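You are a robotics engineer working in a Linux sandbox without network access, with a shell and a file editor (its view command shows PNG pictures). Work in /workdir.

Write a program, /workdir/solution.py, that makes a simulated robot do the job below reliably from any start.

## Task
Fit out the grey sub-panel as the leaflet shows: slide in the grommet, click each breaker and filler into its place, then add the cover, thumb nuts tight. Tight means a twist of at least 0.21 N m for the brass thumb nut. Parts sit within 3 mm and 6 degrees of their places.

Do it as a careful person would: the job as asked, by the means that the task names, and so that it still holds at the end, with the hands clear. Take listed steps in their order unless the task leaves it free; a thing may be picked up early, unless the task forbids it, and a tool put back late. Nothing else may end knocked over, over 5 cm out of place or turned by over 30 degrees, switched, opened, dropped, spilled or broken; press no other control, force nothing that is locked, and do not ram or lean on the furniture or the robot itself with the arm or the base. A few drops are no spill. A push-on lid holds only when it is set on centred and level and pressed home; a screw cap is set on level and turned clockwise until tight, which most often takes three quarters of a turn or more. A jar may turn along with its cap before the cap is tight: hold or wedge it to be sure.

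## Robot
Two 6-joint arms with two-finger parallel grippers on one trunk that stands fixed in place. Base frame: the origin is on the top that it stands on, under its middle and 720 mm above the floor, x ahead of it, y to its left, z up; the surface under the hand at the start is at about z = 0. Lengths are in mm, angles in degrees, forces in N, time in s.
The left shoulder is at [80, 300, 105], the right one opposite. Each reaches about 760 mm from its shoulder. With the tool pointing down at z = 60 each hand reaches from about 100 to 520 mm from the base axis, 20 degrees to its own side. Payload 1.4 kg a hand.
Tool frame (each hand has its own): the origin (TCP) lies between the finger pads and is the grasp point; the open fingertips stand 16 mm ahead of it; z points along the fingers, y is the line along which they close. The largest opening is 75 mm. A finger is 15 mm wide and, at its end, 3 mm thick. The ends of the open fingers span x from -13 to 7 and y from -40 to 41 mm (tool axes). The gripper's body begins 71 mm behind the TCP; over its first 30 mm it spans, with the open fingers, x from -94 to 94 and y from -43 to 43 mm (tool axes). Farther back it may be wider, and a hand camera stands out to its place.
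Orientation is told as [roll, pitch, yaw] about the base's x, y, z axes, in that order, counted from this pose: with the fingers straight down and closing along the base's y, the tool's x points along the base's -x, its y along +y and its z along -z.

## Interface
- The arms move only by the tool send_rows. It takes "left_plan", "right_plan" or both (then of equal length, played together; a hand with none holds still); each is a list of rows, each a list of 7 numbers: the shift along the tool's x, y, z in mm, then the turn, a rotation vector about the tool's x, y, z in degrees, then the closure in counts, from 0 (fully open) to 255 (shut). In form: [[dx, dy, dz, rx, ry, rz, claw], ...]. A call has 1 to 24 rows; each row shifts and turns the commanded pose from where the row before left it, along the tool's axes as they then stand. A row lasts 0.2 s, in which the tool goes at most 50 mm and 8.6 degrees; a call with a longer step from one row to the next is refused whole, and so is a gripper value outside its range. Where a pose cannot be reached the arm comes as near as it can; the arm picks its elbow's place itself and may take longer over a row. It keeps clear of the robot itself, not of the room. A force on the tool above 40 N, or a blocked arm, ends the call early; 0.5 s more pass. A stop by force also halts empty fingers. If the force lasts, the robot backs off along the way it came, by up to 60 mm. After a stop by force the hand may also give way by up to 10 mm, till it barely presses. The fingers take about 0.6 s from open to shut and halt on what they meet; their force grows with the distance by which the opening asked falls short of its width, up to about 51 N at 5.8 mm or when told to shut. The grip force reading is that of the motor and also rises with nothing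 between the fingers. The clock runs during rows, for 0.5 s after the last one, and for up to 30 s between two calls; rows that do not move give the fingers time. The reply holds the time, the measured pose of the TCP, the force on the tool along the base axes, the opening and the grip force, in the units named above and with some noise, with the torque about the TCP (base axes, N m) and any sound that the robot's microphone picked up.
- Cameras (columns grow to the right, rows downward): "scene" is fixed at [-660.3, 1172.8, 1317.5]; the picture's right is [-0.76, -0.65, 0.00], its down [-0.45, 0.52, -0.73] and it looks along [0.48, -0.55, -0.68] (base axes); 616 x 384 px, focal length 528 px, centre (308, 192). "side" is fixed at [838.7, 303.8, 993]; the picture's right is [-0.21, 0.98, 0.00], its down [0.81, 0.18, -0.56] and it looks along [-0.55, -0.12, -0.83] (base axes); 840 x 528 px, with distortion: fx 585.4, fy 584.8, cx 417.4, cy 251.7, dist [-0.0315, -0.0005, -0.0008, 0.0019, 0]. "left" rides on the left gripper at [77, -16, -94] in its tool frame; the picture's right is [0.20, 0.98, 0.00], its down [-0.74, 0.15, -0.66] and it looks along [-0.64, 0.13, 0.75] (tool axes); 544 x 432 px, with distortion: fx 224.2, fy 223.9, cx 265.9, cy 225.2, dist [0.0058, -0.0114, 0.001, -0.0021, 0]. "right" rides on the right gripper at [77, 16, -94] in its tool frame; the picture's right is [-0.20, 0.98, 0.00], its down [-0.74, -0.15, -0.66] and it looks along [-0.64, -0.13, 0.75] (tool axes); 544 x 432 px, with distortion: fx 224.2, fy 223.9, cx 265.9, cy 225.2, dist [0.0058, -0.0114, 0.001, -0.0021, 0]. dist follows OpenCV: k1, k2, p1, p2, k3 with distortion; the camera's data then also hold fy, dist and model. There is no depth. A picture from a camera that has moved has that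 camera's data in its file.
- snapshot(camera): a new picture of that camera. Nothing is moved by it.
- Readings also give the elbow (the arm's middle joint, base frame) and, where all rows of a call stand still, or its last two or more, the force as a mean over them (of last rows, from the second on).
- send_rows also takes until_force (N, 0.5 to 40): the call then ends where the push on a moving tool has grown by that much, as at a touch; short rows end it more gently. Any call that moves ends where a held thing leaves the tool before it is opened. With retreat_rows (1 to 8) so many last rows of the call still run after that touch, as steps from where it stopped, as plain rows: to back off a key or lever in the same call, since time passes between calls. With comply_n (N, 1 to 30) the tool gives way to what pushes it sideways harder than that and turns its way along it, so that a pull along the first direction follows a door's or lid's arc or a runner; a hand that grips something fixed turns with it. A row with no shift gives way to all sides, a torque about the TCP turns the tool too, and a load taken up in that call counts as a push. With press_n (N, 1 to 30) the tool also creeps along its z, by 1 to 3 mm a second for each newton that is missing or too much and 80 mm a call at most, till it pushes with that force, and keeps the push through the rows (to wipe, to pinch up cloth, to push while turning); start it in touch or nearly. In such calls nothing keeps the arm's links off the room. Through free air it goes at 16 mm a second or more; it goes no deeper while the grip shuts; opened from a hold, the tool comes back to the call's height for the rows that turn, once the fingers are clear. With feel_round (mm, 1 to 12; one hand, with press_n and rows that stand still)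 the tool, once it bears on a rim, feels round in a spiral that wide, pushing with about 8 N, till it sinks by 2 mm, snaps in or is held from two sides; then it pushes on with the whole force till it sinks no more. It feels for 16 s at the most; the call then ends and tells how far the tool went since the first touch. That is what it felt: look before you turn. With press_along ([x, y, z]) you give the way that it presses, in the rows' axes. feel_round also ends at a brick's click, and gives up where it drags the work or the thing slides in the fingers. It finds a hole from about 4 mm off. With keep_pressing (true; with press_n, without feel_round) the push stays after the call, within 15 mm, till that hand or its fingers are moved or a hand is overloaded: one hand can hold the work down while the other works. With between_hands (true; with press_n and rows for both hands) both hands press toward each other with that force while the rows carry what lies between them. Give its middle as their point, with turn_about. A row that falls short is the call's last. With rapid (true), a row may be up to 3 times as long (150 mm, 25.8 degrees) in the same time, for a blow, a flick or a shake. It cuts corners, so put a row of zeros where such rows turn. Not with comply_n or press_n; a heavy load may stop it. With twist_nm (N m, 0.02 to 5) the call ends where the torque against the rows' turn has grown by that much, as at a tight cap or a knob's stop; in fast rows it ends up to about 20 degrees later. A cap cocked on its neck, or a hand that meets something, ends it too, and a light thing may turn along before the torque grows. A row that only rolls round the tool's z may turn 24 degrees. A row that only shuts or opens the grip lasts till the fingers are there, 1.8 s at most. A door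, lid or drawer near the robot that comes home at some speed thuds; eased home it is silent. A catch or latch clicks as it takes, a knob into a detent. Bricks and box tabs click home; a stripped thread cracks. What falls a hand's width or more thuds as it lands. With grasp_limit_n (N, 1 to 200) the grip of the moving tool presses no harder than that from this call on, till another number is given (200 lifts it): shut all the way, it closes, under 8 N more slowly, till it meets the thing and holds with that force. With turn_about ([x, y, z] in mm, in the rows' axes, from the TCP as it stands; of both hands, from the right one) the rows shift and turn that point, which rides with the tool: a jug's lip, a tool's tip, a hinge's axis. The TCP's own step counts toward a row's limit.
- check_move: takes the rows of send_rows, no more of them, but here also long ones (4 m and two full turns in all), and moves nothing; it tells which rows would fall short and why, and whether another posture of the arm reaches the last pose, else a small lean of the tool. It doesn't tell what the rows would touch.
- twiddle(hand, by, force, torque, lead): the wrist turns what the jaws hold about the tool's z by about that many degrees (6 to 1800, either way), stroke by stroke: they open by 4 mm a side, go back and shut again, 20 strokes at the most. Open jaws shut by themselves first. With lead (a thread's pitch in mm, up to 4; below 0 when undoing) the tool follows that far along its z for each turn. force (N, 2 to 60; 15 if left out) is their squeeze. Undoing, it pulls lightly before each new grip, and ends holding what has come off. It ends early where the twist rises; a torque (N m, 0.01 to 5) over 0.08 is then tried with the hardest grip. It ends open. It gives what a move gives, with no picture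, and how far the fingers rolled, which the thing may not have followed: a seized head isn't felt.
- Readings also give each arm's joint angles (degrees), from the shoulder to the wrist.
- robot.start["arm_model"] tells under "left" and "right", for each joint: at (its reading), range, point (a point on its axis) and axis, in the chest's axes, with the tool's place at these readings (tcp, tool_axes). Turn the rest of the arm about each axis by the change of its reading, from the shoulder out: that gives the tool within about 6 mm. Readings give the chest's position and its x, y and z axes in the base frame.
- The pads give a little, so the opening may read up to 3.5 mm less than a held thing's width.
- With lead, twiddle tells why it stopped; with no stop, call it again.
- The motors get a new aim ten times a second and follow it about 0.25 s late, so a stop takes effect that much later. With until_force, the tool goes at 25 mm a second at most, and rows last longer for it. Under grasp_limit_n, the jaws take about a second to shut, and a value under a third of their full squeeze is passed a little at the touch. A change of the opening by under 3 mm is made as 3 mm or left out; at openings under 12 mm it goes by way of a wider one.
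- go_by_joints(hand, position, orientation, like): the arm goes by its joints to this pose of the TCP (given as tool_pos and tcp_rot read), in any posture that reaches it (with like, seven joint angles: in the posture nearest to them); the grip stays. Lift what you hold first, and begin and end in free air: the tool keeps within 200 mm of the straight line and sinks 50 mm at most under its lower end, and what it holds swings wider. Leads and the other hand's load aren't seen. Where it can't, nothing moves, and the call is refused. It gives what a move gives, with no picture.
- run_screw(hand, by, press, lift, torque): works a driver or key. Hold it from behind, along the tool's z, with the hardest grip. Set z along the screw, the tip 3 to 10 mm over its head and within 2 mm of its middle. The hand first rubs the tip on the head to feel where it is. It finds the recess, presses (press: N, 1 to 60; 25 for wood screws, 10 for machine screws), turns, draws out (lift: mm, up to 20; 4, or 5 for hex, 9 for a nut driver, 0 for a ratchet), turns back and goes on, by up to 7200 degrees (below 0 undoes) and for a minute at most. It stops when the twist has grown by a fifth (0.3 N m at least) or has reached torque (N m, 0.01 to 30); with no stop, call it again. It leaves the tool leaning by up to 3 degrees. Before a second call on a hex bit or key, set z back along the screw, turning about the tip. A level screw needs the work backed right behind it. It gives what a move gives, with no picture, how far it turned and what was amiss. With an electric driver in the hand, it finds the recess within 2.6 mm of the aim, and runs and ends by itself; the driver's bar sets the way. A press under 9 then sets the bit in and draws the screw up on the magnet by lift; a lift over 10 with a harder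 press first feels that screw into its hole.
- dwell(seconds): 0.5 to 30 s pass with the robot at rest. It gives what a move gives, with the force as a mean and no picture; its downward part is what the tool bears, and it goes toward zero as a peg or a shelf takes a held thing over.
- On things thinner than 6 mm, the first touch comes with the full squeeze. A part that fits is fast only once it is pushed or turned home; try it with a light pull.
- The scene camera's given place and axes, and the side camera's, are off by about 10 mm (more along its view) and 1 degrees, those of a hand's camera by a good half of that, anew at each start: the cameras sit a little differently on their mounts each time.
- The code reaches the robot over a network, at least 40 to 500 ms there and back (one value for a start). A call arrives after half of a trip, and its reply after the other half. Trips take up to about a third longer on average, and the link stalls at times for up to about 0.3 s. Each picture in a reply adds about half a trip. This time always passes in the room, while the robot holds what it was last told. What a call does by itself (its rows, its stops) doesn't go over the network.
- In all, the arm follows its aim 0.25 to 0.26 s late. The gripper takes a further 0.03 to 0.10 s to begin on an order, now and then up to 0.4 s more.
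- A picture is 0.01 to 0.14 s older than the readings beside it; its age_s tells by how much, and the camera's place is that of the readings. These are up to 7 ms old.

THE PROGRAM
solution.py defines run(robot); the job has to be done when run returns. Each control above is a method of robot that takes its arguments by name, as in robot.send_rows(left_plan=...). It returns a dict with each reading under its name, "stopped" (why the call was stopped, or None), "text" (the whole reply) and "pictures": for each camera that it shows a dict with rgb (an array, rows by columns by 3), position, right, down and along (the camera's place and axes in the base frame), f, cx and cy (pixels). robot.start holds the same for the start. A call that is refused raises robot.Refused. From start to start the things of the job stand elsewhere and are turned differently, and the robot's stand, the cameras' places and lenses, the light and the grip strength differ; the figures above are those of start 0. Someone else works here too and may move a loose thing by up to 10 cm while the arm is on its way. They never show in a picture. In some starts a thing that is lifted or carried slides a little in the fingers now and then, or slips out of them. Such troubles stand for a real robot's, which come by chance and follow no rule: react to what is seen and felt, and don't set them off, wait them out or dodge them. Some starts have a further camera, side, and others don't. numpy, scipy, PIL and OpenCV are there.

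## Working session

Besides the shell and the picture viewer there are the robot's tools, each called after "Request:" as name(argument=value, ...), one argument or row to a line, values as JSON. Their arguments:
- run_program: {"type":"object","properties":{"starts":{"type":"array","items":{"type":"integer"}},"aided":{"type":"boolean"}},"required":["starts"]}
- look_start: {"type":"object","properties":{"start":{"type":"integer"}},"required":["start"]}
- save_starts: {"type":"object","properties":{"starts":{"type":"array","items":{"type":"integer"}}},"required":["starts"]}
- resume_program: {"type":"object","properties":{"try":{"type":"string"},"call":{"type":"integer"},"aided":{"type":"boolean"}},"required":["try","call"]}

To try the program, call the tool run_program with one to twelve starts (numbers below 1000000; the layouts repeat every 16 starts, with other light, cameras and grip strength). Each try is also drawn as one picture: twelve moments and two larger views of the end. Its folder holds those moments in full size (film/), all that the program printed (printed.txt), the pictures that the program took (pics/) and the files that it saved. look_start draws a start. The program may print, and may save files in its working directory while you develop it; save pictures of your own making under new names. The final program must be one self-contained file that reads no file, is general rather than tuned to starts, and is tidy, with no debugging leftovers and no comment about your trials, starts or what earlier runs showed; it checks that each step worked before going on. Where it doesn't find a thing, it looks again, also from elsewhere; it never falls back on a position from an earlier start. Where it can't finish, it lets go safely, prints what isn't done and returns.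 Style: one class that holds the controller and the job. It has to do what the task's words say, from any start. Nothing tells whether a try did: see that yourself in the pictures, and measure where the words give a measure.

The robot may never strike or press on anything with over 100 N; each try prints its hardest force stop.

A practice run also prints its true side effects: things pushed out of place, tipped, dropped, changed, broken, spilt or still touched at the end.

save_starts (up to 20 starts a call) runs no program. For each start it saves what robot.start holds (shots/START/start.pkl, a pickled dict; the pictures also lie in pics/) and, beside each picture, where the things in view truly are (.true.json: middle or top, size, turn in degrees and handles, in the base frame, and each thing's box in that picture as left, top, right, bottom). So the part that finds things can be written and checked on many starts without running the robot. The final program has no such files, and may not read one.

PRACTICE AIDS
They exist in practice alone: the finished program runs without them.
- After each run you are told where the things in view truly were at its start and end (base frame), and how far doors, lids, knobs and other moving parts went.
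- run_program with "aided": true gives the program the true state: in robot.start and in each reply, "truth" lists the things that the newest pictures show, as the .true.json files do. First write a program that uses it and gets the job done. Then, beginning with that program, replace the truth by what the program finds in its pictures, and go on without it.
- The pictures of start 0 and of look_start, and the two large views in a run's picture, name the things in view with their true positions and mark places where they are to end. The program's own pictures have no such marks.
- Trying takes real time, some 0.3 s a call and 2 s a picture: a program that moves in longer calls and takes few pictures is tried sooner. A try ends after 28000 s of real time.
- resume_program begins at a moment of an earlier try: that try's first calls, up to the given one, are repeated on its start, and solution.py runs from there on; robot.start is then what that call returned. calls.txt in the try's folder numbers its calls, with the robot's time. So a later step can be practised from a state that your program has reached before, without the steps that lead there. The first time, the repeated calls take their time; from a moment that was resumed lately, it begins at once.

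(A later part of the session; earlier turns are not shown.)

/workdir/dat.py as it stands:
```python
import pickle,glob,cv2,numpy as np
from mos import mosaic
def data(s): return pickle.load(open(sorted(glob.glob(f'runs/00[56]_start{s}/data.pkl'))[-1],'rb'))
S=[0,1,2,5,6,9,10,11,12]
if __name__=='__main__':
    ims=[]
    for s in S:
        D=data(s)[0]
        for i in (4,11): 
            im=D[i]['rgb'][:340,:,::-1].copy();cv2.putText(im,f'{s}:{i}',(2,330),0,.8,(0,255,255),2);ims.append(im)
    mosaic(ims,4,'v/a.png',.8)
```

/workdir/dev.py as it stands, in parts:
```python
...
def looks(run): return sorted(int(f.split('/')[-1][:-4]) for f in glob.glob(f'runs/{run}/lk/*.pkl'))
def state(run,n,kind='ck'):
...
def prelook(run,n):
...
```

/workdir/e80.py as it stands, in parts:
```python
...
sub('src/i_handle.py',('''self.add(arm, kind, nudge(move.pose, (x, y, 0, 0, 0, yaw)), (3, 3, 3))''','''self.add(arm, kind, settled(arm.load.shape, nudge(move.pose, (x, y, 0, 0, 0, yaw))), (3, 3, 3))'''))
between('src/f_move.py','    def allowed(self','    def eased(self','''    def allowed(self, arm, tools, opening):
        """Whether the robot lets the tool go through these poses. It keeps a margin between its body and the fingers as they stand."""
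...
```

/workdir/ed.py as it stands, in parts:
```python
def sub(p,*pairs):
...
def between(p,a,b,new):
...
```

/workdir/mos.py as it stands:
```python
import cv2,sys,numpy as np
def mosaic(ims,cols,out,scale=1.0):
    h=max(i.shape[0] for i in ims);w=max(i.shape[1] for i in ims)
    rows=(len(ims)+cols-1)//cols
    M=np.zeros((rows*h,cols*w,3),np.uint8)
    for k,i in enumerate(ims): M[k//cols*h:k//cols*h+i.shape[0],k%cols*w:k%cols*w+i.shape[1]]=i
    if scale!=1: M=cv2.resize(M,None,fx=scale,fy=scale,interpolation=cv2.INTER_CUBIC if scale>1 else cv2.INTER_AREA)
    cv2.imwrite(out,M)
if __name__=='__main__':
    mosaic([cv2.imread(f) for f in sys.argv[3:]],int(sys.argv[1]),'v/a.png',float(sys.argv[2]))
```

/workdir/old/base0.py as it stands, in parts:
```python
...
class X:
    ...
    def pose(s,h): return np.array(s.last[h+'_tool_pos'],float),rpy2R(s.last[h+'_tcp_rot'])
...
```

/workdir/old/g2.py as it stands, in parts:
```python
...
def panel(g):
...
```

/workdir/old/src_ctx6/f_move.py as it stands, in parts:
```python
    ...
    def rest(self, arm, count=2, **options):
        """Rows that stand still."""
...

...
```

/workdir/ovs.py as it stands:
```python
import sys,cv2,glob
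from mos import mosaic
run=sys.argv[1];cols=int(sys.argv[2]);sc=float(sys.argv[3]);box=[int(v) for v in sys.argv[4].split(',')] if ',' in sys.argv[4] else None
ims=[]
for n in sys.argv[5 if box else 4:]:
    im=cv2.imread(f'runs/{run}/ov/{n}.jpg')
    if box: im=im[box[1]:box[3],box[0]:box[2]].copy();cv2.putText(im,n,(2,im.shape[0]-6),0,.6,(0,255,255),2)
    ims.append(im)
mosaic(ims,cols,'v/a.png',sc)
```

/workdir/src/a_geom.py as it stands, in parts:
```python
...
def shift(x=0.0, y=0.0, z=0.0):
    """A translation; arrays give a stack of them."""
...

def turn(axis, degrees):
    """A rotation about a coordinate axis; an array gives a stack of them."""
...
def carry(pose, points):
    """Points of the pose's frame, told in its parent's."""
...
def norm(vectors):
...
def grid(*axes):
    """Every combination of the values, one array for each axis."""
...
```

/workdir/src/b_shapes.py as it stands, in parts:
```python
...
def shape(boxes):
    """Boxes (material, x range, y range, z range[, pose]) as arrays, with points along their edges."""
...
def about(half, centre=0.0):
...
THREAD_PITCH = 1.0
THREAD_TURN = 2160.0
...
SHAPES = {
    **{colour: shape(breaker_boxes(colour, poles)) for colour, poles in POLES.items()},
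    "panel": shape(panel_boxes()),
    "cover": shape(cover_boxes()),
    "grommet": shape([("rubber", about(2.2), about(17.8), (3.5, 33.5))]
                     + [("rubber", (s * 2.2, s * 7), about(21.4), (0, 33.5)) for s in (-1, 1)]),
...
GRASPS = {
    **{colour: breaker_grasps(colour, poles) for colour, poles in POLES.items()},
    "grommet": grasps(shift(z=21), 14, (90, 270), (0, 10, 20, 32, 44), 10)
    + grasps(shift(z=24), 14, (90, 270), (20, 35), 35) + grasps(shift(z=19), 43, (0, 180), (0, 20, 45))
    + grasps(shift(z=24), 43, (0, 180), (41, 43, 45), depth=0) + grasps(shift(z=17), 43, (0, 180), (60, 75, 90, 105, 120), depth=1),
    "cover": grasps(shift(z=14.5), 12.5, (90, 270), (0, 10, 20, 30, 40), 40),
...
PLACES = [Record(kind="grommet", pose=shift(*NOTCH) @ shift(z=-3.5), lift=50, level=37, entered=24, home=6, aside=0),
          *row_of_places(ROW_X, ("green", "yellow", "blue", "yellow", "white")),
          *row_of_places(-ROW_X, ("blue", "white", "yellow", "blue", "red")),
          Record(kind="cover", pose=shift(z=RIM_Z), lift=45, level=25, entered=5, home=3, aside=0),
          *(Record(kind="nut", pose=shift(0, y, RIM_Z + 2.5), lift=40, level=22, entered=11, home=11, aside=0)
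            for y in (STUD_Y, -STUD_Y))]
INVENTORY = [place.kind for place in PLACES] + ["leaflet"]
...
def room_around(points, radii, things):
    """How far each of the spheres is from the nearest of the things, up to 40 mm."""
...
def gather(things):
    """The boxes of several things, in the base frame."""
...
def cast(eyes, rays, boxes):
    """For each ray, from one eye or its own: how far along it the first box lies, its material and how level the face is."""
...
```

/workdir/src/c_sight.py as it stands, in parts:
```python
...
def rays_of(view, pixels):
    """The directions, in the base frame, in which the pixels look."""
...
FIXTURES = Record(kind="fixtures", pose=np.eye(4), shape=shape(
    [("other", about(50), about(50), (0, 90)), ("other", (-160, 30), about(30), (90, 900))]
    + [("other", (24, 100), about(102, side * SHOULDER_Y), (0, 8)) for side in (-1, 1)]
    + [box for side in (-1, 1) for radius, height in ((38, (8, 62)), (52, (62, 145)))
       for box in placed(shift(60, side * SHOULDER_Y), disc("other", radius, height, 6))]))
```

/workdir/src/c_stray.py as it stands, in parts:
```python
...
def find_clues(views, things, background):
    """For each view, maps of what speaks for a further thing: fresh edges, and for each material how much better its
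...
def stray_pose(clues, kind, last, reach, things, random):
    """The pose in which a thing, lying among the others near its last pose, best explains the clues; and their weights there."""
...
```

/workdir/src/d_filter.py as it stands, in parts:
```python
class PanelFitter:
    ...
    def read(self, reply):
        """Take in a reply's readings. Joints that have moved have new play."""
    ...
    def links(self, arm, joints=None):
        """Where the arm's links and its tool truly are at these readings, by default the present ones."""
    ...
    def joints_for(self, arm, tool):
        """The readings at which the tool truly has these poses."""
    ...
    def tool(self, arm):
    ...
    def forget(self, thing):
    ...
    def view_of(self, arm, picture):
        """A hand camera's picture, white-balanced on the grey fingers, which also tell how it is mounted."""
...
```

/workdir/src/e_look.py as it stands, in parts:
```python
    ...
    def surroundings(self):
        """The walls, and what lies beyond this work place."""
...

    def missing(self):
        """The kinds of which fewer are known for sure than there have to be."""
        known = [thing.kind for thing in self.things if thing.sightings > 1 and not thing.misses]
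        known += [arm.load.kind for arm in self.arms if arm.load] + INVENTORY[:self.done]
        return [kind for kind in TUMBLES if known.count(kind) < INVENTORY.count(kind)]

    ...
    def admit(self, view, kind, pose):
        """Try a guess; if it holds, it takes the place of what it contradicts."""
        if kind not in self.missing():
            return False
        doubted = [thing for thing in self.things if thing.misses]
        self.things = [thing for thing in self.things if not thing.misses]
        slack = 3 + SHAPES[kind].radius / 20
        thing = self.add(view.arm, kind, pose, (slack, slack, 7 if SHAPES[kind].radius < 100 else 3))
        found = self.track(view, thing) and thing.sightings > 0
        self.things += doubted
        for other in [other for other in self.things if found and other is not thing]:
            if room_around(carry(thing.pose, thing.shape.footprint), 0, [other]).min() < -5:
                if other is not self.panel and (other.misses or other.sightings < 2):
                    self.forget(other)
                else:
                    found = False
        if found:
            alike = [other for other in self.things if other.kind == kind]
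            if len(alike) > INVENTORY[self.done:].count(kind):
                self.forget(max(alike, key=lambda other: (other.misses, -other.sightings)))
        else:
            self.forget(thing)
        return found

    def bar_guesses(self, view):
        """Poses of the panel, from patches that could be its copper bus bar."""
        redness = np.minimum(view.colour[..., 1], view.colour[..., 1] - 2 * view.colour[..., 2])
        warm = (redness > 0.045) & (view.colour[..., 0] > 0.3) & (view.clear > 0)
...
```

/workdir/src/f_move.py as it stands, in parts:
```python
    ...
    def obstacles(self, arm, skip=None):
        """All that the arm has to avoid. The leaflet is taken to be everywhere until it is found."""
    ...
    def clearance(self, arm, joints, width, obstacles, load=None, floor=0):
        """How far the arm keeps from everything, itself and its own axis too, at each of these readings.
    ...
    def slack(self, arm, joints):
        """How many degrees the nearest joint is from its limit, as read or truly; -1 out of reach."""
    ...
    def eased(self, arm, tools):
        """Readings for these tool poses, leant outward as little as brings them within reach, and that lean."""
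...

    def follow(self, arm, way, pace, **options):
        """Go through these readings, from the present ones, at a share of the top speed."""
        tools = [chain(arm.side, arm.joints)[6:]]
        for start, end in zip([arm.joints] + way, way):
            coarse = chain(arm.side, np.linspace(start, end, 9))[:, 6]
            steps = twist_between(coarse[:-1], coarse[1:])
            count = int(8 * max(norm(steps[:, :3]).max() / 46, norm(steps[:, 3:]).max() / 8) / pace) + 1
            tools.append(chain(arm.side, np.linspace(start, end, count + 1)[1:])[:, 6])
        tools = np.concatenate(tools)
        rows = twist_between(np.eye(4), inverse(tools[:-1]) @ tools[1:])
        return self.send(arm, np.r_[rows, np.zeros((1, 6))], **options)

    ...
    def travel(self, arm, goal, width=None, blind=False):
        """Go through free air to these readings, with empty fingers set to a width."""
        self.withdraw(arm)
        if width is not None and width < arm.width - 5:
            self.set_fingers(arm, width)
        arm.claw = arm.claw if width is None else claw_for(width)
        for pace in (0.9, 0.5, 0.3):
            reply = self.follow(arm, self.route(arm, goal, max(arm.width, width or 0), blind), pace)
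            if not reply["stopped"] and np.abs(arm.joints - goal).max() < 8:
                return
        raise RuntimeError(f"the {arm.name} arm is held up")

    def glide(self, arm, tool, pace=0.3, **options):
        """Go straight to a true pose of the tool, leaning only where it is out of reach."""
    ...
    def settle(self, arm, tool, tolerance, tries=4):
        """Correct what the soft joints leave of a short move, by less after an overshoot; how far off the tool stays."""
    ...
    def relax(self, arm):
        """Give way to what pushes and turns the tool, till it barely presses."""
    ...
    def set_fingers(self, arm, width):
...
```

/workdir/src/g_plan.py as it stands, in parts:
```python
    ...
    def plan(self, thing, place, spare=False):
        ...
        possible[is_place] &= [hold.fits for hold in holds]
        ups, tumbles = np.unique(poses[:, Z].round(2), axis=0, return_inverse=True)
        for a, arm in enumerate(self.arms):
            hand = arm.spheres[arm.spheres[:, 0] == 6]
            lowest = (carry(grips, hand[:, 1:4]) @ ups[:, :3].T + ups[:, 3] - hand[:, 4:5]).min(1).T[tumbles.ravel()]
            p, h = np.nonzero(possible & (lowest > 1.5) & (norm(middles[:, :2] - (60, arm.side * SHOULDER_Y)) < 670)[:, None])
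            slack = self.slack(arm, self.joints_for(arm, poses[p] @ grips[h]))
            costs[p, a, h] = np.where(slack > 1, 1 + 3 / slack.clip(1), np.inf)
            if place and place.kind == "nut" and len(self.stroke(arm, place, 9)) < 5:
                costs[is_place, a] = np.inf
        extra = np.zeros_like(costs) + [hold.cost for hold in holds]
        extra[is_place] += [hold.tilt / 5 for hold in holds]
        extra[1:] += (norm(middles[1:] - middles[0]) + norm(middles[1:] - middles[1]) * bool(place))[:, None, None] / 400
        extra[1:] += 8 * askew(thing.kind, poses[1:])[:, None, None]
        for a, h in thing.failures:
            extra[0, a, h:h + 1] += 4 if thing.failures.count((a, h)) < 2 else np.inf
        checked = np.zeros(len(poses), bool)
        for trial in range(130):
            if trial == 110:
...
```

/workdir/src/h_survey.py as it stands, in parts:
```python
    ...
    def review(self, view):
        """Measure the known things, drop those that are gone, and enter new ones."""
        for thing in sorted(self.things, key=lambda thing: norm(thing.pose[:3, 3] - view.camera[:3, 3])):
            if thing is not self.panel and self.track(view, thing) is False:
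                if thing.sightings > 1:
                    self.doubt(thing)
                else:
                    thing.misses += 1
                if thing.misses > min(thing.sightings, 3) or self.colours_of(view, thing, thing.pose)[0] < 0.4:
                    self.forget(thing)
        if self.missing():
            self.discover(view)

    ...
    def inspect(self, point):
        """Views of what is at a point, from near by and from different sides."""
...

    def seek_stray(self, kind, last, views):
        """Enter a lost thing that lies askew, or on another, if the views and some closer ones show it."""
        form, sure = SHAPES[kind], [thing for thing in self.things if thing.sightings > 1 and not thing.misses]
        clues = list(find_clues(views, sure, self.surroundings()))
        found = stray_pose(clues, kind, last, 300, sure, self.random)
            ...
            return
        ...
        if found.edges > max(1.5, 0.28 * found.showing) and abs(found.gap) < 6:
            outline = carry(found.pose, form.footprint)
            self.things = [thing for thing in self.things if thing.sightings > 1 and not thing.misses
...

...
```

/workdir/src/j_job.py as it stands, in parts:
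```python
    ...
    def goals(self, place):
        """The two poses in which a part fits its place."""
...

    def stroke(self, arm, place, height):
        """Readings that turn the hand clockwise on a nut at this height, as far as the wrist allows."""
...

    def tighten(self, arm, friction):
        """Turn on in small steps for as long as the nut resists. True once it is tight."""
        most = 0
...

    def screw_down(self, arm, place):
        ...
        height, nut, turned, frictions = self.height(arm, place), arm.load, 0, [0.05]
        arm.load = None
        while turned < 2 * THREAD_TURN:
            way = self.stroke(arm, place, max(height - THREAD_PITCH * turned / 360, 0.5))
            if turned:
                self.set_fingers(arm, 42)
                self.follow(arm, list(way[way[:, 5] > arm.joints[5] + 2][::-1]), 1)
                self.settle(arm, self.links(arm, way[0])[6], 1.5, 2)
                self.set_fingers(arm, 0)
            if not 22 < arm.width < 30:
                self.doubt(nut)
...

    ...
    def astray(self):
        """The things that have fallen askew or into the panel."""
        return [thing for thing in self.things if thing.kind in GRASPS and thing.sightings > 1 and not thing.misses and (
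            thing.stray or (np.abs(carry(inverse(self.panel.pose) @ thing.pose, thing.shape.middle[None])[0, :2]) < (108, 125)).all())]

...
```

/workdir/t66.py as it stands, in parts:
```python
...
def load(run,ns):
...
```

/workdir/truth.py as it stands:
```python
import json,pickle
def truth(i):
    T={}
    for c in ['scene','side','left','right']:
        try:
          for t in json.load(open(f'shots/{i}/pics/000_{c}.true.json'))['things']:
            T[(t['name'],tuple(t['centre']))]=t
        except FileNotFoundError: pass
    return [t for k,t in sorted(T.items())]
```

Request:
resume_program(
  try="039_start191",
  call=136,
  aided=true,
)

```text
start 191: the program ran to its end; ended at 452 s after 118 calls; force stops 0; side effects: none; picture: runs/041_start191/film.png
truly, at the start (base frame, mm): black cable grommet middle [110.0, 515.0, 17.0], turned 114.0 degrees; grey panel cover middle [457.0, 546.0, 13.0], turned -1.0 degrees; green double breaker middle [307.0, -175.0, 25.0], turned -179.0 degrees; yellow single breaker middle [409.0, -108.0, 12.0], turned 18.0 degrees; blue single breaker middle [189.0, -374.0, 12.0], turned -177.0 degrees; yellow single breaker middle [227.0, -278.0, 12.0], turned 33.0 degrees; white blank filler middle [46.0, -112.0, 12.0], turned 148.0 degrees; blue single breaker middle [334.0, -282.0, 12.0], turned -147.0 degrees; white blank filler middle [75.0, 103.0, 12.0], turned -130.0 degrees; yellow single breaker middle [450.0, 25.0, 12.0], turned -111.0 degrees; blue single breaker middle [506.0, -141.0, 12.0], turned 139.0 degrees; red double breaker middle [303.0, -74.0, 25.0], turned -143.0 degrees; brass thumb nut middle [53.0, 508.0, 9.0], turned -83.0 degrees; brass thumb nut middle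 [267.0, 667.0, 9.0], turned -94.0 degrees; leaflet middle [622.0, 150.0, 133.0], turned -90.0 degrees
truly, at the end (base frame, mm): black cable grommet middle [110.0, 515.0, 17.0], turned 114.0 degrees; grey panel cover middle [457.0, 546.0, 13.0], turned -1.0 degrees; green double breaker middle [307.0, -175.0, 25.0], turned -179.0 degrees; yellow single breaker middle [409.0, -108.0, 12.0], turned 18.0 degrees; blue single breaker middle [189.0, -374.0, 12.0], turned -177.0 degrees; yellow single breaker middle [227.0, -278.0, 12.0], turned 33.0 degrees; white blank filler middle [46.0, -112.0, 12.0], turned 148.0 degrees; blue single breaker middle [334.0, -282.0, 12.0], turned -147.0 degrees; white blank filler middle [75.0, 103.0, 12.0], turned -130.0 degrees; yellow single breaker middle [450.0, 25.0, 12.0], turned -111.0 degrees; blue single breaker middle [506.0, -141.0, 12.0], turned 139.0 degrees; red double breaker middle [303.0, -74.0, 25.0], turned -143.0 degrees; brass thumb nut middle [53.0, 508.0, 9.0], turned -83.0 degrees; brass thumb nut middle [267.0, 667.0, 9.0], turned -94.0 degrees; leaflet middle [622.0, 150.0, 133.0], turned -90.0 degrees; handle dome middle [245.0, -805.0, 16.0], turned -90.0 degrees
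[ 95 -19  17 -11   0  -1] [ 67   5   2 -22 -17  76] [0.1, 0.0, 0.0, 0.1, 0.0, 0.0] [0.1, 0.1, 0.1, 0.1, 0.0, 0.0]
[ 67   4   2 -22 -17  75] [-41  33 -24 -21  39 -95] [0.1, 0.1, 0.1, 0.1, 0.1, 0.0] [0.1, 0.0, 0.0, 0.0, 0.0, 0.0]
[-41  33 -24 -21  39 -96] [ 13  34 -26 -15  17 -41] [0.1, 0.0, 0.0, 0.0, 0.0, 0.0] [0.1, 0.1, 0.1, 0.1, 0.0, 0.0]
[ 13  34 -25 -15  18 -41] [-52  28 -25 -13 -39  27] [0.1, 0.1, 0.1, 0.1, 0.1, 0.0] [0.0, 0.0, 0.0, 0.0, 0.0, 0.0]
[-52  28 -26 -12 -39  26] [ 18  46 -53 -18  13  54] [22.5, 8.0, 0.3, 0.2, 0.2, 0.1] [2.5, 2.0, 0.1, 0.1, 0.1, 0.0]
[ 18  47 -56 -16  13  54] [-56  42 -46 -22  25 -99] [0.0, 0.0, 0.0, 0.0, 0.0, 0.0] [0.1, 0.1, 0.1, 0.1, 0.1, 0.1]
[-56  42 -46 -22  25 -99] [ -3  12  -9 -29  14  52] [0.2, 0.2, 0.1, 0.1, 0.1, 0.1] [0.1, 0.1, 0.1, 0.1, 0.1, 0.1]
[ -3  13  -9 -29  15  52] [-28  38 -47 -16  13 -56] [0.1, 0.1, 0.1, 0.1, 0.0, 0.0] [0.1, 0.1, 0.1, 0.1, 0.1, 0.1]
[-28  37 -46 -16  13 -56] [ 34  43 -58 -17 -14  21] [0.4, 0.3, 0.3, 0.3, 0.2, 0.1] [0.2, 0.1, 0.1, 0.1, 0.1, 0.1]
[ 33  41 -54 -19 -13  21] [ 52  16 -15 -13  13 -96] [0.5, 0.2, 0.2, 0.1, 0.1, 0.1] [1.0, 0.6, 0.6, 0.5, 0.5, 0.1]
[ 53  17 -14 -13  12 -96] [-48  39 -39 -12  10  83] [0.0, 0.0, 0.0, 0.0, 0.0, 0.0] [0.0, 0.0, 0.0, 0.0, 0.0, 0.0]
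[-48  38 -37 -14  12  82] [ -42   47  -50  -14   24 -104] [0.2, 0.1, 0.1, 0.1, 0.1, 0.1] [0.0, 0.0, 0.0, 0.0, 0.0, 0.0]
[ -43   46  -49  -15   24 -103] [ 40  10  -2 -12 -29 -69] [0.1, 0.0, 0.0, 0.0, 0.0, 0.0] [0.1, 0.1, 0.1, 0.1, 0.0, 0.0]
[ 40  10  -3 -12 -29 -69] [ -1  31 -23 -28  40   9] [1.2, 0.1, 0.1, 0.0, 0.0, 0.1] [1.4, 0.1, 0.0, 0.0, 0.0, 0.0]
```

```bash
cd /workdir; export OMP_NUM_THREADS=1 OPENBLAS_NUM_THREADS=1; cp -r src old/src_ctx12; grep -n "middle\[None\]" src/*.py | cut -c1-170; sed -n '/^def grasps/,/^def cheapest/p' src/b_shapes.py | head -120; sed -n '/^def arm_spheres/,/^$/p' src/b_shapes.py; cat t97.py; cat ed.py
```

```text
src/e_look.py:27:        line = carry(pose, thing.shape.middle[None])[0] - eye
src/e_look.py:30:            offset = carry(other.pose, other.shape.middle[None])[0] - eye
src/e_look.py:65:        middle = carry(thing.pose, thing.shape.middle[None])
src/g_plan.py:48:        middles, numbers = carry(poses, thing.shape.middle[None])[:, 0], np.arange(len(poses))
src/g_plan.py:110:        obstacles, middle = self.obstacles(None, thing), carry(thing.pose, thing.shape.middle[None])[0]
src/h_survey.py:140:        views = self.inspect(carry(found.pose, form.middle[None])[0]) if found.showing > 1 else []
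src/j_job.py:162:            thing.stray or (np.abs(carry(inverse(self.panel.pose) @ thing.pose, thing.shape.middle[None])[0, :2]) < (108, 125)).all())]
def grasps(frame, width, yaws, tilts, fitting_tilt=-1, aside=0, depth=6):
    """Grasps from above whose fingertips reach so deep past the frame's origin; at yaw 0 they close along its y."""
    return [Record(tool=frame @ turn(Z, yaw) @ DOWN @ shift(aside) @ turn(Y, tilt) @ shift(z=depth - 16), width=width,
                   opening=min(width + 22, OPEN_WIDTH), tilt=abs(tilt), fits=abs(tilt) <= fitting_tilt, cost=aside / 4)
            for yaw in yaws for tilt in sorted({*tilts, *np.negative(tilts)})]


def breaker_grasps(colour, poles):
    height = SHAPES[colour].corners[:, Z].max()
    return (grasps(shift(z=26), 58, (90, 270), (0, 8, 16, 30, 60, 75, 90, 105, 120, 135), 16)
            + grasps(shift(z=30), 58, (90, 270), (37, 42, 45, 48, 53))
            + grasps(shift(z=31), 58, (90, 270), (0, 8, 16), 16, aside=12.3 * poles - 8.3)
            + grasps(shift(z=26), poles * PITCH - 0.8, (0, 180), (0, 20, 45, 70, 90, 110))
            + grasps(shift(z=height / 2) @ turn(X, 90), height, (0, 180), (0, 20, 40, 140, 160, 180)))


GRASPS = {
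    **{colour: breaker_grasps(colour, poles) for colour, poles in POLES.items()},
    "grommet": grasps(shift(z=21), 14, (90, 270), (0, 10, 20, 32, 44), 10)
    + grasps(shift(z=24), 14, (90, 270), (20, 35), 35) + grasps(shift(z=19), 43, (0, 180), (0, 20, 45))
    + grasps(shift(z=24), 43, (0, 180), (41, 43, 45), depth=0) + grasps(shift(z=17), 43, (0, 180), (60, 75, 90, 105, 120), depth=1),
    "cover": grasps(shift(z=14.5), 12.5, (90, 270), (0, 10, 20, 30, 40), 40),
    "nut": grasps(shift(z=11), 28, range(0, 360, 30), (0,), 0) + grasps(shift(z=13), 28, range(0, 360, 30), (20, 35, 45))
    + grasps(shift(z=13), 28, (90, 270), (50, 55, 70, 90, 110)) + grasps(shift(z=8), 28, (90, 270), (140, 145, 160, 180), depth=3),
}


def spare_grasps(thing, random):
    """Random grasps from above by any two opposite faces, for a thing that lies in a tight spot or askew."""
    form, holds = thing.shape, []
    solid = np.concatenate([carry(frame, np.transpose(grid(*(np.linspace(-size, size, int(size / 1.5) + 2) for size in half))))
                            for frame, half in zip(form.frames, form.half)])
    origins = random.choice(solid[norm(solid - form.middle) < 45], 9000)
    closings = random.choice(np.array([np.eye(4), turn(Z, 90), turn(X, 90)]), len(origins))
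    tools = random.choice(form.frames, len(origins)) @ closings @ turn(Y, random.uniform(0, 360, len(origins)))
    tools[:, :3, 3] = origins
    tools = tools @ turn(Z, random.choice((0, 180), len(origins))) @ shift(z=-10)
    for tool in tools[(thing.pose @ tools)[:, Z, Z] < -0.65][:1000]:
        points = carry(inverse(tool), solid)
        x, y, z = points.T
        between = (z < 15) & (x < 5) & (x > np.interp(z, (-48, 16), (-62, -6)))
        low, high = y[between].min(initial=0), y[between].max(initial=0)
        pads = [points[between & (z > -8) & (np.abs(y - face) < 0.5), ::2] for face in (low, high)]
        if 6 < high - low < 66 and min(map(len, pads)) > 5 and z[(np.abs(x) < 94) & (np.abs(y) < 62)].min() > -45:
            patch = (np.minimum(pads[0].max(0), pads[1].max(0)) - np.maximum(pads[0].min(0), pads[1].min(0))).min()
            margin = min(random.choice((9, 14, 22)), OPEN_WIDTH - high + low)
            holds += [Record(tool=tool @ shift(y=(low + high) / 2), width=high - low, opening=high - low + margin, tilt=0,
                             fits=False, cost=30 / max(patch, 1) + 20 / margin)] * int(patch > 4)
    return holds


def row_of_places(x, colours):
    """The places of a row, from the panel's left; each is entered a little aside from the one before."""
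    ends = np.cumsum([POLES[colour] for colour in colours])
    return [Record(kind=colour, pose=shift(x, (3 - end + POLES[colour] / 2) * PITCH, SEAT_Z),
                   lift=72, level=11, entered=5.2, home=2, aside=-5 * (end > POLES[colour])) for colour, end in zip(colours, ends)]


# What the leaflet shows, in its order. A part comes in from the height lift, is aimed at the height level
# is in below the height entered, and home below the height home.
PLACES = [Record(kind="grommet", pose=shift(*NOTCH) @ shift(z=-3.5), lift=50, level=37, entered=24, home=6, aside=0),
          *row_of_places(ROW_X, ("green", "yellow", "blue", "yellow", "white")),
          *row_of_places(-ROW_X, ("blue", "white", "yellow", "blue", "red")),
          Record(kind="cover", pose=shift(z=RIM_Z), lift=45, level=25, entered=5, home=3, aside=0),
          *(Record(kind="nut", pose=shift(0, y, RIM_Z + 2.5), lift=40, level=22, entered=11, home=11, aside=0)
            for y in (STUD_Y, -STUD_Y))]
INVENTORY = [place.kind for place in PLACES] + ["leaflet"]


def gaps(points, frames, half):
    """The distance from each point to the nearest of the boxes; below zero inside one."""
    back, parts = inverse(frames).transpose(1, 0, 2)[:3], []
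    for part in np.array_split(points, 1 + len(points) * len(half) // BATCH):
        beyond = np.abs(back[..., :3] @ part.T + back[..., 3:]) - half.T[..., None]
        parts.append((np.sqrt((beyond.clip(0) ** 2).sum(0)) + beyond.max(0).clip(None, 0)).min(0))
    return np.concatenate(parts)


def centred(grip, nominal):
    """A thing's pose in the tool's frame once the fingers have shut on it: they centre and square it."""
    _, _, _, _, tilt, _ = twist_between(nominal, grip)
    pivot = carry(grip @ inverse(nominal), np.zeros((1, 3)))[0]
    return shift(pivot[X], 0, pivot[Z]) @ turn(Y, tilt) @ nominal


def room_around(points, radii, things):
    """How far each of the spheres is from the nearest of the things, up to 40 mm."""
    room, radii = np.full(points.shape[:-1], 40.0), np.broadcast_to(radii, points.shape[:-1])
    low, high = points - (radii + 40)[..., None], points + (radii + 40)[..., None]
    for thing in things:
        corners = carry(thing.pose, thing.shape.corners)
        near = np.ones(room.shape, bool)
        for axis in (Z, Y, X):
            near &= (low[..., axis] < corners[:, axis].max()) & (high[..., axis] > corners[:, axis].min())
        if near.any():
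            distances = gaps(points[near], thing.pose @ thing.shape.frames, thing.shape.half) - radii[near]
            room[near] = np.minimum(room[near], distances)
    return room


def cheapest_chain(costs, is_goal, step_cost=6):
def arm_spheres(side):
    """Rows of link, x, y, z, radius and finger (-1, 1, or 0 for none) that cover an arm with its hand shut."""
    rows = [(1, 0, 0, z, 48, 0) for z in (165, 215, 264)]
    rows += [(2, x, 0, 60, 48, 0) for x in (50, 115, 180, 245)] + [(3, x, 0, -74, 51, 0) for x in (0, 64)]
    rows += [(6, -44, 0, -125, 42, 0)]
    rows += [(6, x, y, -84, 13, 0) for x in (-83, -57, -31, -5) for y in (-32, -11, 11, 32)]
    rows += [(6, x, y - 16 * side, z, 14, 0) for x, z in ((88, -91), (96, -104), (70, -110)) for y in (-11, 11)]
    rows += [(6, 30, -8 * side, -115, 16, 0)] + [(6, -88, y, -61, 12.3, 0) for y in (-46, -23, 0, 23, 46)]
    for z in (14.5, 9, 3, -4, -11, -22, -35, -48, -62):
        radius = np.interp(z, (-48, -11, 4, 16), (11.5, 4, 2.7, 1.5))
        edge = np.interp(z, (-48, 16), (-62, -6))
        for sign in (-1, 1):
            rows += [(6, x, sign * radius, z, radius, sign) for x in np.linspace(edge + radius, 6 - radius, 3)]
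            rows += [(6, x, 0, z, 0, sign) for x in (edge, 6) if z > -40]
    return np.array(rows)

from dev import *
import traceback,os
class Mock(PanelFitter):
    def send(s,arm,rows,**o):
        T=chain(arm.side,arm.joints)[6]
        for r in np.array(rows,float): T=T@nudge(np.eye(4),r)
        q=solve_joints(arm.side,T);assert np.isfinite(q).all();arm.joints=q
        arm.width=max(75*(1-arm.claw/255),s.gripw if arm.claw==255 else 0)
        if arm.load: arm.load.pose=s.tool(arm)@arm.load.grip
        return {'stopped':None}
    def look(s,arm): return None
    def glance(s,arm): return None
    def track(s,*a): return None
    def measure_load(s,v): return True
    def relax(s,arm): pass
    def search(s,k):
        for t in s.things: t.misses=0
        s.losses=[]
    def check_place(s,*a): pass
    def press(s,arm,*a): s.glide(arm,shift(z=-4)@s.tool(arm))
    def take(s,m):
        s.gripw=m.hold.width;s.n+=1;s.cur=m.thing;super().take(m)
    def shove(s,m):
        s.gripw=0;s.ev.append('shove %s %s room %.1f'%(m.thing.kind,s.at(m.thing),m.room));super().shove(m)
    def at(s,t): return carry(t.pose,t.shape.middle[None])[0].round().astype(int)
    def enter(s,arm,place,goal):
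        aside=shift(*s.panel.pose[:3,Y]*place.aside);s.bring(arm,aside@goal,place.lift);s.check_room(arm,s.goal(place,arm.load))
        s.glide(arm,aside@shift(z=place.level+4)@s.tool_for(arm,s.goal(place,arm.load)));s.glide(arm,s.tool_for(arm,s.goal(place,arm.load)))
    def screw_down(s,arm,place):
        arm.load=None
        for h in (8,.5):
            w=s.stroke(arm,place,h)
            if np.ptp(w[:,5])<90: s.ev.append('short stroke %.0f'%np.ptp(w[:,5]))
    def advance(s,place):
        pre=pickle.dumps({k:v for k,v in s.__dict__.items() if k not in('robot',)})
        try: return super().advance(place)
        except s.troubles as e:
            s.ev.append('ERR%d %s %s'%(s.done,e,[tuple(map(int,s.at(t))) for t in s.things if t.kind==place.kind] if 'no way' in str(e) else s.at(s.cur)))
            open('mc/%d_%d.pkl'%(s.seed,len(s.ev)),'wb').write(pre);s.nerr+=1
            if s.nerr>5: raise KeyError
            raise
def layout(seed):
    r=np.random.default_rng(seed);runs=sorted(d[5:] for d in glob.glob('runs/*') if os.path.exists(d+'/ck') and 'CK' in open(d+'/log.txt').read() and 'advance 0 grommet missing []' in open(d+'/log.txt').read())
    run=r.choice(runs);n=re.search(r'CK (\d+) advance 0 grommet missing \[\]',open(f'runs/{run}/log.txt').read())[1]
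    J=state(run,n);J.__class__=Mock;J.troubles=(RuntimeError,ValueError);J.ev=[];J.n=J.nerr=0;J.gripw=0;J.seed=seed;J.run=run
    P=J.panel.pose;loose=[t for t in J.things if t.kind in GRASPS];J.things=[t for t in J.things if t.kind not in GRASPS]
    for t in sorted(loose,key=lambda t:-t.shape.radius):
        for k in range(3000):
            if t.kind in POLES: x,y=r.uniform((0,-515),(535,75));tum=UPRIGHT if r.random()<.05 else ON_SIDE
            elif t.kind=='cover': x,y=r.uniform((130,275),(460,410));tum=UPRIGHT
            else: x,y=r.uniform((50,140),(565,590));tum=UPRIGHT
            if norm(np.array([x-150,y]))>590: continue
            pose=shift(x+P[X,3]-295,y+P[Y,3])@turn(Z,r.uniform(0,360))@resting(t.kind,tum);pts=carry(pose,t.shape.footprint)
            mid=pose[:2,3]
            if min(norm(mid-(60,sd*300)) for sd in(-1,1))<(83 if t.kind!='cover' else 200) or min(norm(mid-(60,sd*300)) for sd in(-1,1))>590: continue
            if room_around(pts,0,[o for o in J.things if o is not J.panel]+J.surroundings()[1:3]).min()>22 and room_around(pts,0,[J.panel,FIXTURES]).min()>8: break
        t.pose=pose;J.things.append(t)
    return J
if __name__=='__main__':
  os.makedirs('mc',exist_ok=True)
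  for seed in range(int(sys.argv[1]),int(sys.argv[2])):
    J=layout(seed);t0=time.time()
    try:
        for p in PLACES: J.fill(p)
        for a in J.arms: J.park(a)
    except (KeyError,RuntimeError) as e: J.ev.append('GIVE UP')
    except Exception: J.ev.append(traceback.format_exc())
    print(seed,J.run,'py %.0f'%J.panel.pose[Y,3],'done',J.done,'takes',J.n,'%.0fs'%(time.time()-t0),'; '.join(J.ev),flush=True)
def sub(p,*pairs):
    s=open(p).read()
    for a,b in pairs:
        assert a in s,(p,a);s=s.replace(a,b)
    open(p,'w').write(s)
def between(p,a,b,new):
    s=open(p).read();i=s.index(a);j=s.index(b,i) if b else len(s);open(p,'w').write(s[:i]+new+s[j:])
```

```bash
cd /workdir; export OMP_NUM_THREADS=1 OPENBLAS_NUM_THREADS=1; cat > t107.py <<'E'
from dev import *
from mos import mosaic
rows=[]
for run in sorted(glob.glob('runs/039*'))+sorted(glob.glob('runs/038*')):
    run=run[5:]
    for n in looks(run)[::3]+([224,238] if run=='039_start194' else []):
        J,arm,pic=prelook(run,n);rows.append((run,n,arm.side,*arm.joints))
pickle.dump(rows,open('wr.pkl','wb'))
A=np.array([r[2:] for r in rows]);print(len(A));print(np.percentile(A[:,4:],[0,1,5,50,95,99,100],axis=0).round())
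for r in rows:
    if r[0]=='039_start194' and r[1] in(224,238): print(r[:3],np.round(r[3:]))
E
python3 t107.py; python3 ovs.py 039_start194 2 0.7 224 238
```

```text
1148
[[ -96.  -49. -113.]
 [ -86.  -46. -107.]
 [ -61.  -37.  -99.]
 [ -23.   -0.   -1.]
 [  -9.   43.   96.]
 [  -7.   47.  103.]
 [  -5.   49.  111.]]
('039_start194', 224, 1) [-115.  -20.   50.  -15.   47.  110.]
('039_start194', 238, 1) [-115.  -20.   51.  -16.   46.  109.]
```

View /workdir/v/a.png

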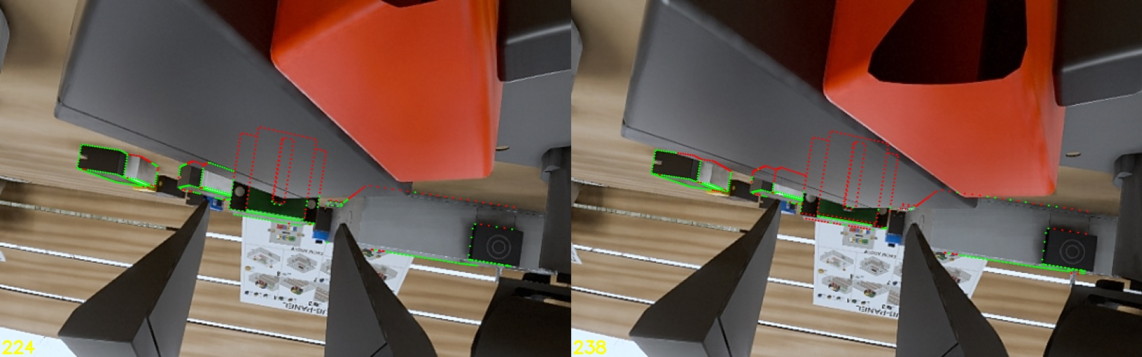

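```bash
cd /workdir; export OMP_NUM_THREADS=1 OPENBLAS_NUM_THREADS=1; grep -n -A8 "^FIXTURES" src/b_shapes.py; sed -n '/^def cast/,/^def /p' src/c_sight.py; cat > t108.py <<'E'
from dev import *
J,arm,pic=prelook('039_start194',224);v=J.view_of(arm,pic);print(v.camera.round(2),J.tool(arm).round(2))
print(room_around(v.camera[None,:3,3],0,[FIXTURES]))
px=np.transpose(grid(np.arange(0,544,1.),np.arange(0,432,1.)));r=rays_of(v,px)
im=(255*np.clip(v.rgb[:,:,::-1],0,1)).astype(np.uint8).copy();out=[im]
for th in (FIXTURES,Record(pose=np.eye(4),shape=shape([("other", (0, 290), about(42), (10, 105), J.links(arm)[2]),("other", about(42), about(42), (0, 300), J.links(arm)[1])]))):
    d=cast(v.camera[:3,3],r,gather([th]))[0].reshape(544,432).T;o=im.copy();o[np.isfinite(d)]//=2;o[np.isfinite(d),0]+=100;out.append(o)
cv2.imwrite('v/a.png',np.hstack(out))
E
python3 t108.py
```

```text
[[  0.03   0.02   1.   -36.84]
 [  0.99   0.15  -0.03 149.33]
 [ -0.15   0.99  -0.01  64.93]
 [  0.     0.     0.     1.  ]] [[ -0.66   0.16   0.73  86.24]
 [  0.11   0.99  -0.12 143.18]
 [ -0.74   0.    -0.67  64.24]
 [  0.     0.     0.     1.  ]]
[40.]
```

View /workdir/v/a.png

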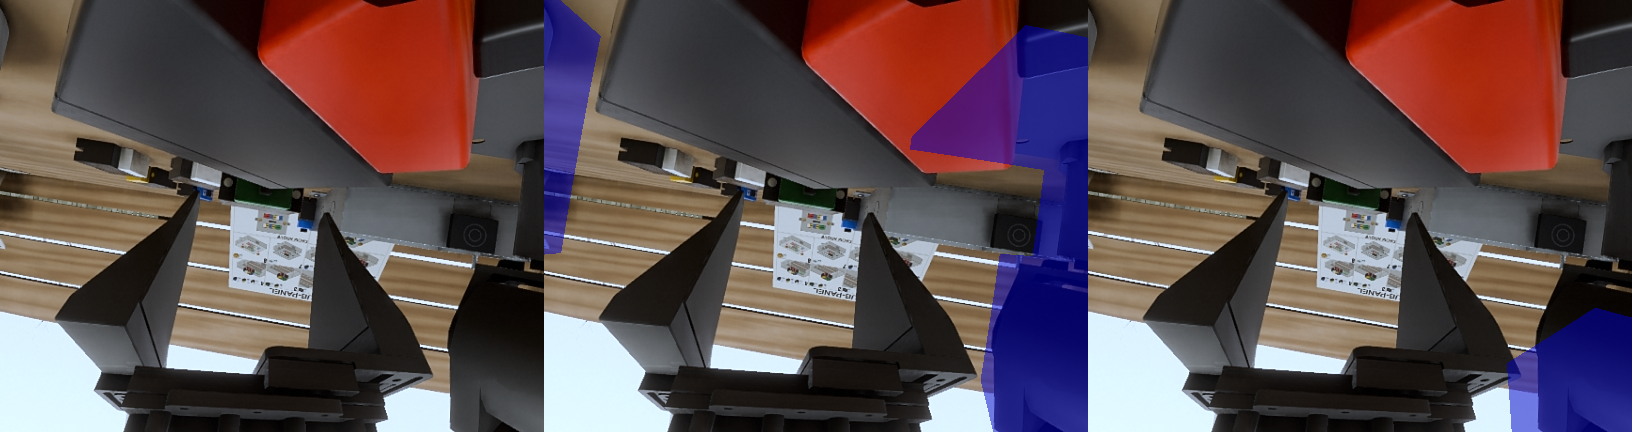

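```bash
cd /workdir; export OMP_NUM_THREADS=1 OPENBLAS_NUM_THREADS=1; cat > e83.py <<'E'
from ed import *
sub('src/b_shapes.py',('def gaps(points','''def middle_of(thing):
    return carry(thing.pose, thing.shape.middle[None])[0]


def gaps(points'''))
sub('src/e_look.py',
('offset = carry(other.pose, other.shape.middle[None])[0] - eye','offset = middle_of(other) - eye'),
('''        middle = carry(thing.pose, thing.shape.middle[None])
        distance = norm(middle[0] - view.camera[:3, 3])
''','''        distance = norm(middle_of(thing) - view.camera[:3, 3])
'''),
('''    def missing(self):
        """The kinds of which fewer are known for sure than there have to be."""
        known = [thing.kind for thing in self.things if thing.sightings > 1 and not thing.misses]
        known += [arm.load.kind for arm in self.arms if arm.load] + INVENTORY[:self.done]
''','''    def sure(self):
        """The things that have been seen from more than one place, and not been missed since."""
        return [thing for thing in self.things if thing.sightings > 1 and not thing.misses]

    def missing(self):
        """The kinds of which fewer are known for sure than there have to be."""
        known = [thing.kind for thing in self.sure()] + [arm.load.kind for arm in self.arms if arm.load] + INVENTORY[:self.done]
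'''))
sub('src/g_plan.py',
('obstacles, middle = self.obstacles(None, thing), carry(thing.pose, thing.shape.middle[None])[0]','obstacles, middle = self.obstacles(None, thing), middle_of(thing)'),
('''            if place and place.kind == "nut" and len(self.stroke(arm, place, 9)) < 5:
                costs[is_place, a] = np.inf
''','''            if place and place.kind == "nut":
                starts = np.concatenate([np.zeros((1, 4, 4))] + [stroke[:-2] for stroke in self.strokes(arm, place)])
                in_stroke = ((poses[is_place, None] @ grips)[..., :3, X] @ starts[:, :3, X].T).max(-1) > 0.995
                costs[is_place, a] += np.where(in_stroke, 0, np.inf)
'''))
sub('src/h_survey.py',
('''"""Measure the known things, drop those that are gone, and enter new ones."""''','''"""Measure the known things, drop those that are gone or entered twice, and enter new ones."""'''),
('''                    self.forget(thing)
        if self.missing():
''','''                    self.forget(thing)
        for thing, other in itertools.combinations(sorted(self.sure(), key=lambda thing: thing.sightings), 2):
            if thing.kind == other.kind and norm(middle_of(thing) - middle_of(other)) < 10:
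                self.forget(thing)
        if self.missing():
'''))
between('src/h_survey.py','    def seek_stray','            outline = carry(found.pose','''    def likeliest_stray(self, views, kind, near, reach):
        clues = list(find_clues(views, self.sure(), self.surroundings()))
        return stray_pose(clues, kind, near, reach, self.sure(), self.random)

    def seek_stray(self, kind, last, views):
        """Enter a lost thing that lies askew, or on another, if the views and some closer ones show it."""
        form, found = SHAPES[kind], self.likeliest_stray(views, kind, last, 300)
        closer = self.inspect(carry(found.pose, form.middle[None])[0]) if found.showing > 1 else []
        if kind not in self.missing() or not closer:
            return
        found = self.likeliest_stray(views + closer, kind, found.pose, form.radius + 30)
        if found.edges > max(1.5, 0.28 * found.showing) and abs(found.gap) < 6:
''')
sub('src/f_move.py',
('''    def follow(self, arm, way, pace, **options):
        """Go through these readings, from the present ones, at a share of the top speed."""''',
'''    def follow(self, arm, way, pace, rest=1, **options):
        """Go through these readings, from the present ones, at a share of the top speed; then rest for some rows."""'''),
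('np.r_[rows, np.zeros((1, 6))]','np.r_[rows, np.zeros((rest, 6))]'),
('''"""Go through free air to these readings, with empty fingers set to a width."""''','''"""Go through free air to these readings, with empty fingers set to a width, and let the soft arm come to rest."""'''),
('max(arm.width, width or 0), blind), pace)','max(arm.width, width or 0), blind), pace, rest=7)'))
between('src/j_job.py','    def stroke(','    def tighten','''    def strokes(self, arm, place):
        """The unbroken runs of tool poses through which the hand can turn a nut clockwise, all the way down its stud."""
        tools = self.goals(place)[0] @ turn(Z, np.arange(0, 360, 7.5)) @ GRASPS["nut"][0].tool
        low, high = (self.joints_for(arm, shift(z=height) @ tools) for height in (0.5, 9))
        good = np.flatnonzero((self.slack(arm, low) > 3) & (self.slack(arm, high) > 3))
        good = good[np.argsort(-low[good, 5])]
        good = good[self.clearance(arm, low[good], 42, [self.panel]) > 1] if len(good) else good
        return [tools[run] for run in np.split(good, np.flatnonzero(np.diff(low[good, 5]) < -12) + 1) if len(run) > 4]

    def regrip(self, arm, way):
        """Take the nut anew at the start of a stroke. Fingers that meet something on their way back come down from above."""
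        start = self.links(arm, way[0])[6]
        self.set_fingers(arm, 42)
        try:
            self.follow(arm, list(way[way[:, 5] > arm.joints[5] + 2][::-1]), 1)
            self.settle(arm, start, 1.5, 2)
        except RuntimeError:
            self.relax(arm)
            self.glide(arm, shift(z=30) @ self.tool(arm))
            self.travel(arm, self.eased(arm, shift(z=30) @ start)[0])
            self.glide(arm, start, until_force=15)
            self.settle(arm, start, 1.5, 2)
        self.set_fingers(arm, 0)

''')
sub('src/j_job.py',
('''        arm.load = None
        while turned < 2 * THREAD_TURN:
            way = self.stroke(arm, place, max(height - THREAD_PITCH * turned / 360, 0.5))
            if turned:
                self.set_fingers(arm, 42)
                self.follow(arm, list(way[way[:, 5] > arm.joints[5] + 2][::-1]), 1)
                self.settle(arm, self.links(arm, way[0])[6], 1.5, 2)
                self.set_fingers(arm, 0)
''','''        stroke = max(self.strokes(arm, place), key=lambda tools: (tools[:, :3, X] @ self.tool(arm)[:3, X]).max())
        arm.load = None
        while turned < 2 * THREAD_TURN:
            way = self.joints_for(arm, shift(z=max(height - THREAD_PITCH * turned / 360, 0.5)) @ stroke)
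            if turned:
                self.regrip(arm, way)
'''),
('''[thing for thing in self.things if thing.kind in GRASPS and thing.sightings > 1 and not thing.misses and (''','''[thing for thing in self.sure() if thing.kind in GRASPS and ('''))
sub('t97.py',('''        for h in (8,.5):
            w=s.stroke(arm,place,h)
''','''        st=max(s.strokes(arm, place), key=lambda tools: (tools[:, :3, X] @ s.tool(arm)[:3, X]).max())
        if (st[:, :3, X] @ s.tool(arm)[:3, X]).max()<.99: s.ev.append('OFF STROKE')
        for h in (8,):
            w=s.joints_for(arm,shift(z=h)@st)
'''))
E
python3 e83.py; cat > t109.py <<'E'
from dev import *
for run in sorted(glob.glob('runs/03[5689]*')):
    run=run[5:];m=re.findall(r'CK (\d+) advance 12 nut',open(f'runs/{run}/log.txt').read())
    if not m: continue
    J=state(run,m[0]);o=''
    for p in PLACES[-2:]:
        for a in J.arms: o+=' %s%s'%(a.name[0],[tuple(J.joints_for(a,s)[[0,-1],5].round().astype(int).tolist()) for s in J.strokes(a,p)])
        o+=' |'
    print(run,'%.0f'%J.panel.pose[Y,3],o)
E
python3 t109.py
```

```text
036_start150 45  r[] l[(107, -108)] | r[(106, -104)] l[(103, 66), (-66, -110)] |
036_start153 -266  r[(105, -109)] l[] | r[(107, -104)] l[] |
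036_start154 335  r[] l[(103, -104)] | r[] l[(111, -110)] |
036_start155 -260  r[(108, -107)] l[] | r[(108, -104)] l[] |
036_start156 -165  r[(102, -108)] l[(105, 75), (-72, -101)] | r[(107, -105)] l[] |
036_start157 143  r[] l[(105, -106)] | r[(102, 30), (-31, -111)] l[(106, -105)] |
036_start166 45  r[] l[(107, -108)] | r[(106, -104)] l[(104, 66), (-73, -110)] |
036_start172 -165  r[(102, -108)] l[(105, 75), (-72, -101)] | r[(107, -105)] l[] |
038_start1017 -266  r[(105, -109)] l[] | r[(107, -104)] l[] |
038_start177 -163  r[(107, -104)] l[] | r[(110, -102)] l[] |
038_start182 44  r[] l[(107, -108)] | r[(106, -104)] l[(103, 66), (-73, -110)] |
038_start184 136  r[] l[(107, -107)] | r[(101, 57), (-67, -104)] l[(105, -107)] |
038_start185 -266  r[(105, -109)] l[] | r[(107, -104)] l[] |
038_start188 -165  r[(102, -108)] l[(105, 75), (-72, -102)] | r[(107, -105)] l[] |
038_start189 142  r[] l[(105, -107)] | r[(102, 30), (-31, -111)] l[(106, -105)] |
038_start191 134  r[] l[(107, -108)] | r[] l[(104, 67), (-70, -108)] |
039_start194 345  r[] l[(110, -105)] | r[] l[(110, -103)] |
039_start197 -258  r[(104, -103)] l[] | r[(104, -109)] l[] |
039_start198 45  r[] l[(107, -108)] | r[(106, -104)] l[(103, 66), (-73, -110)] |
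039_start199 133  r[] l[(109, -104)] | r[(110, 23), (-17, -111)] l[(109, -103)] |
039_start201 -266  r[(105, -109)] l[] | r[(107, -104)] l[] |
039_start204 -165  r[(102, -108)] l[(105, 75), (-72, -102)] | r[(106, -105)] l[] |
039_start207 133  r[] l[(107, -108)] | r[] l[(104, 67), (-71, -108)] |
```

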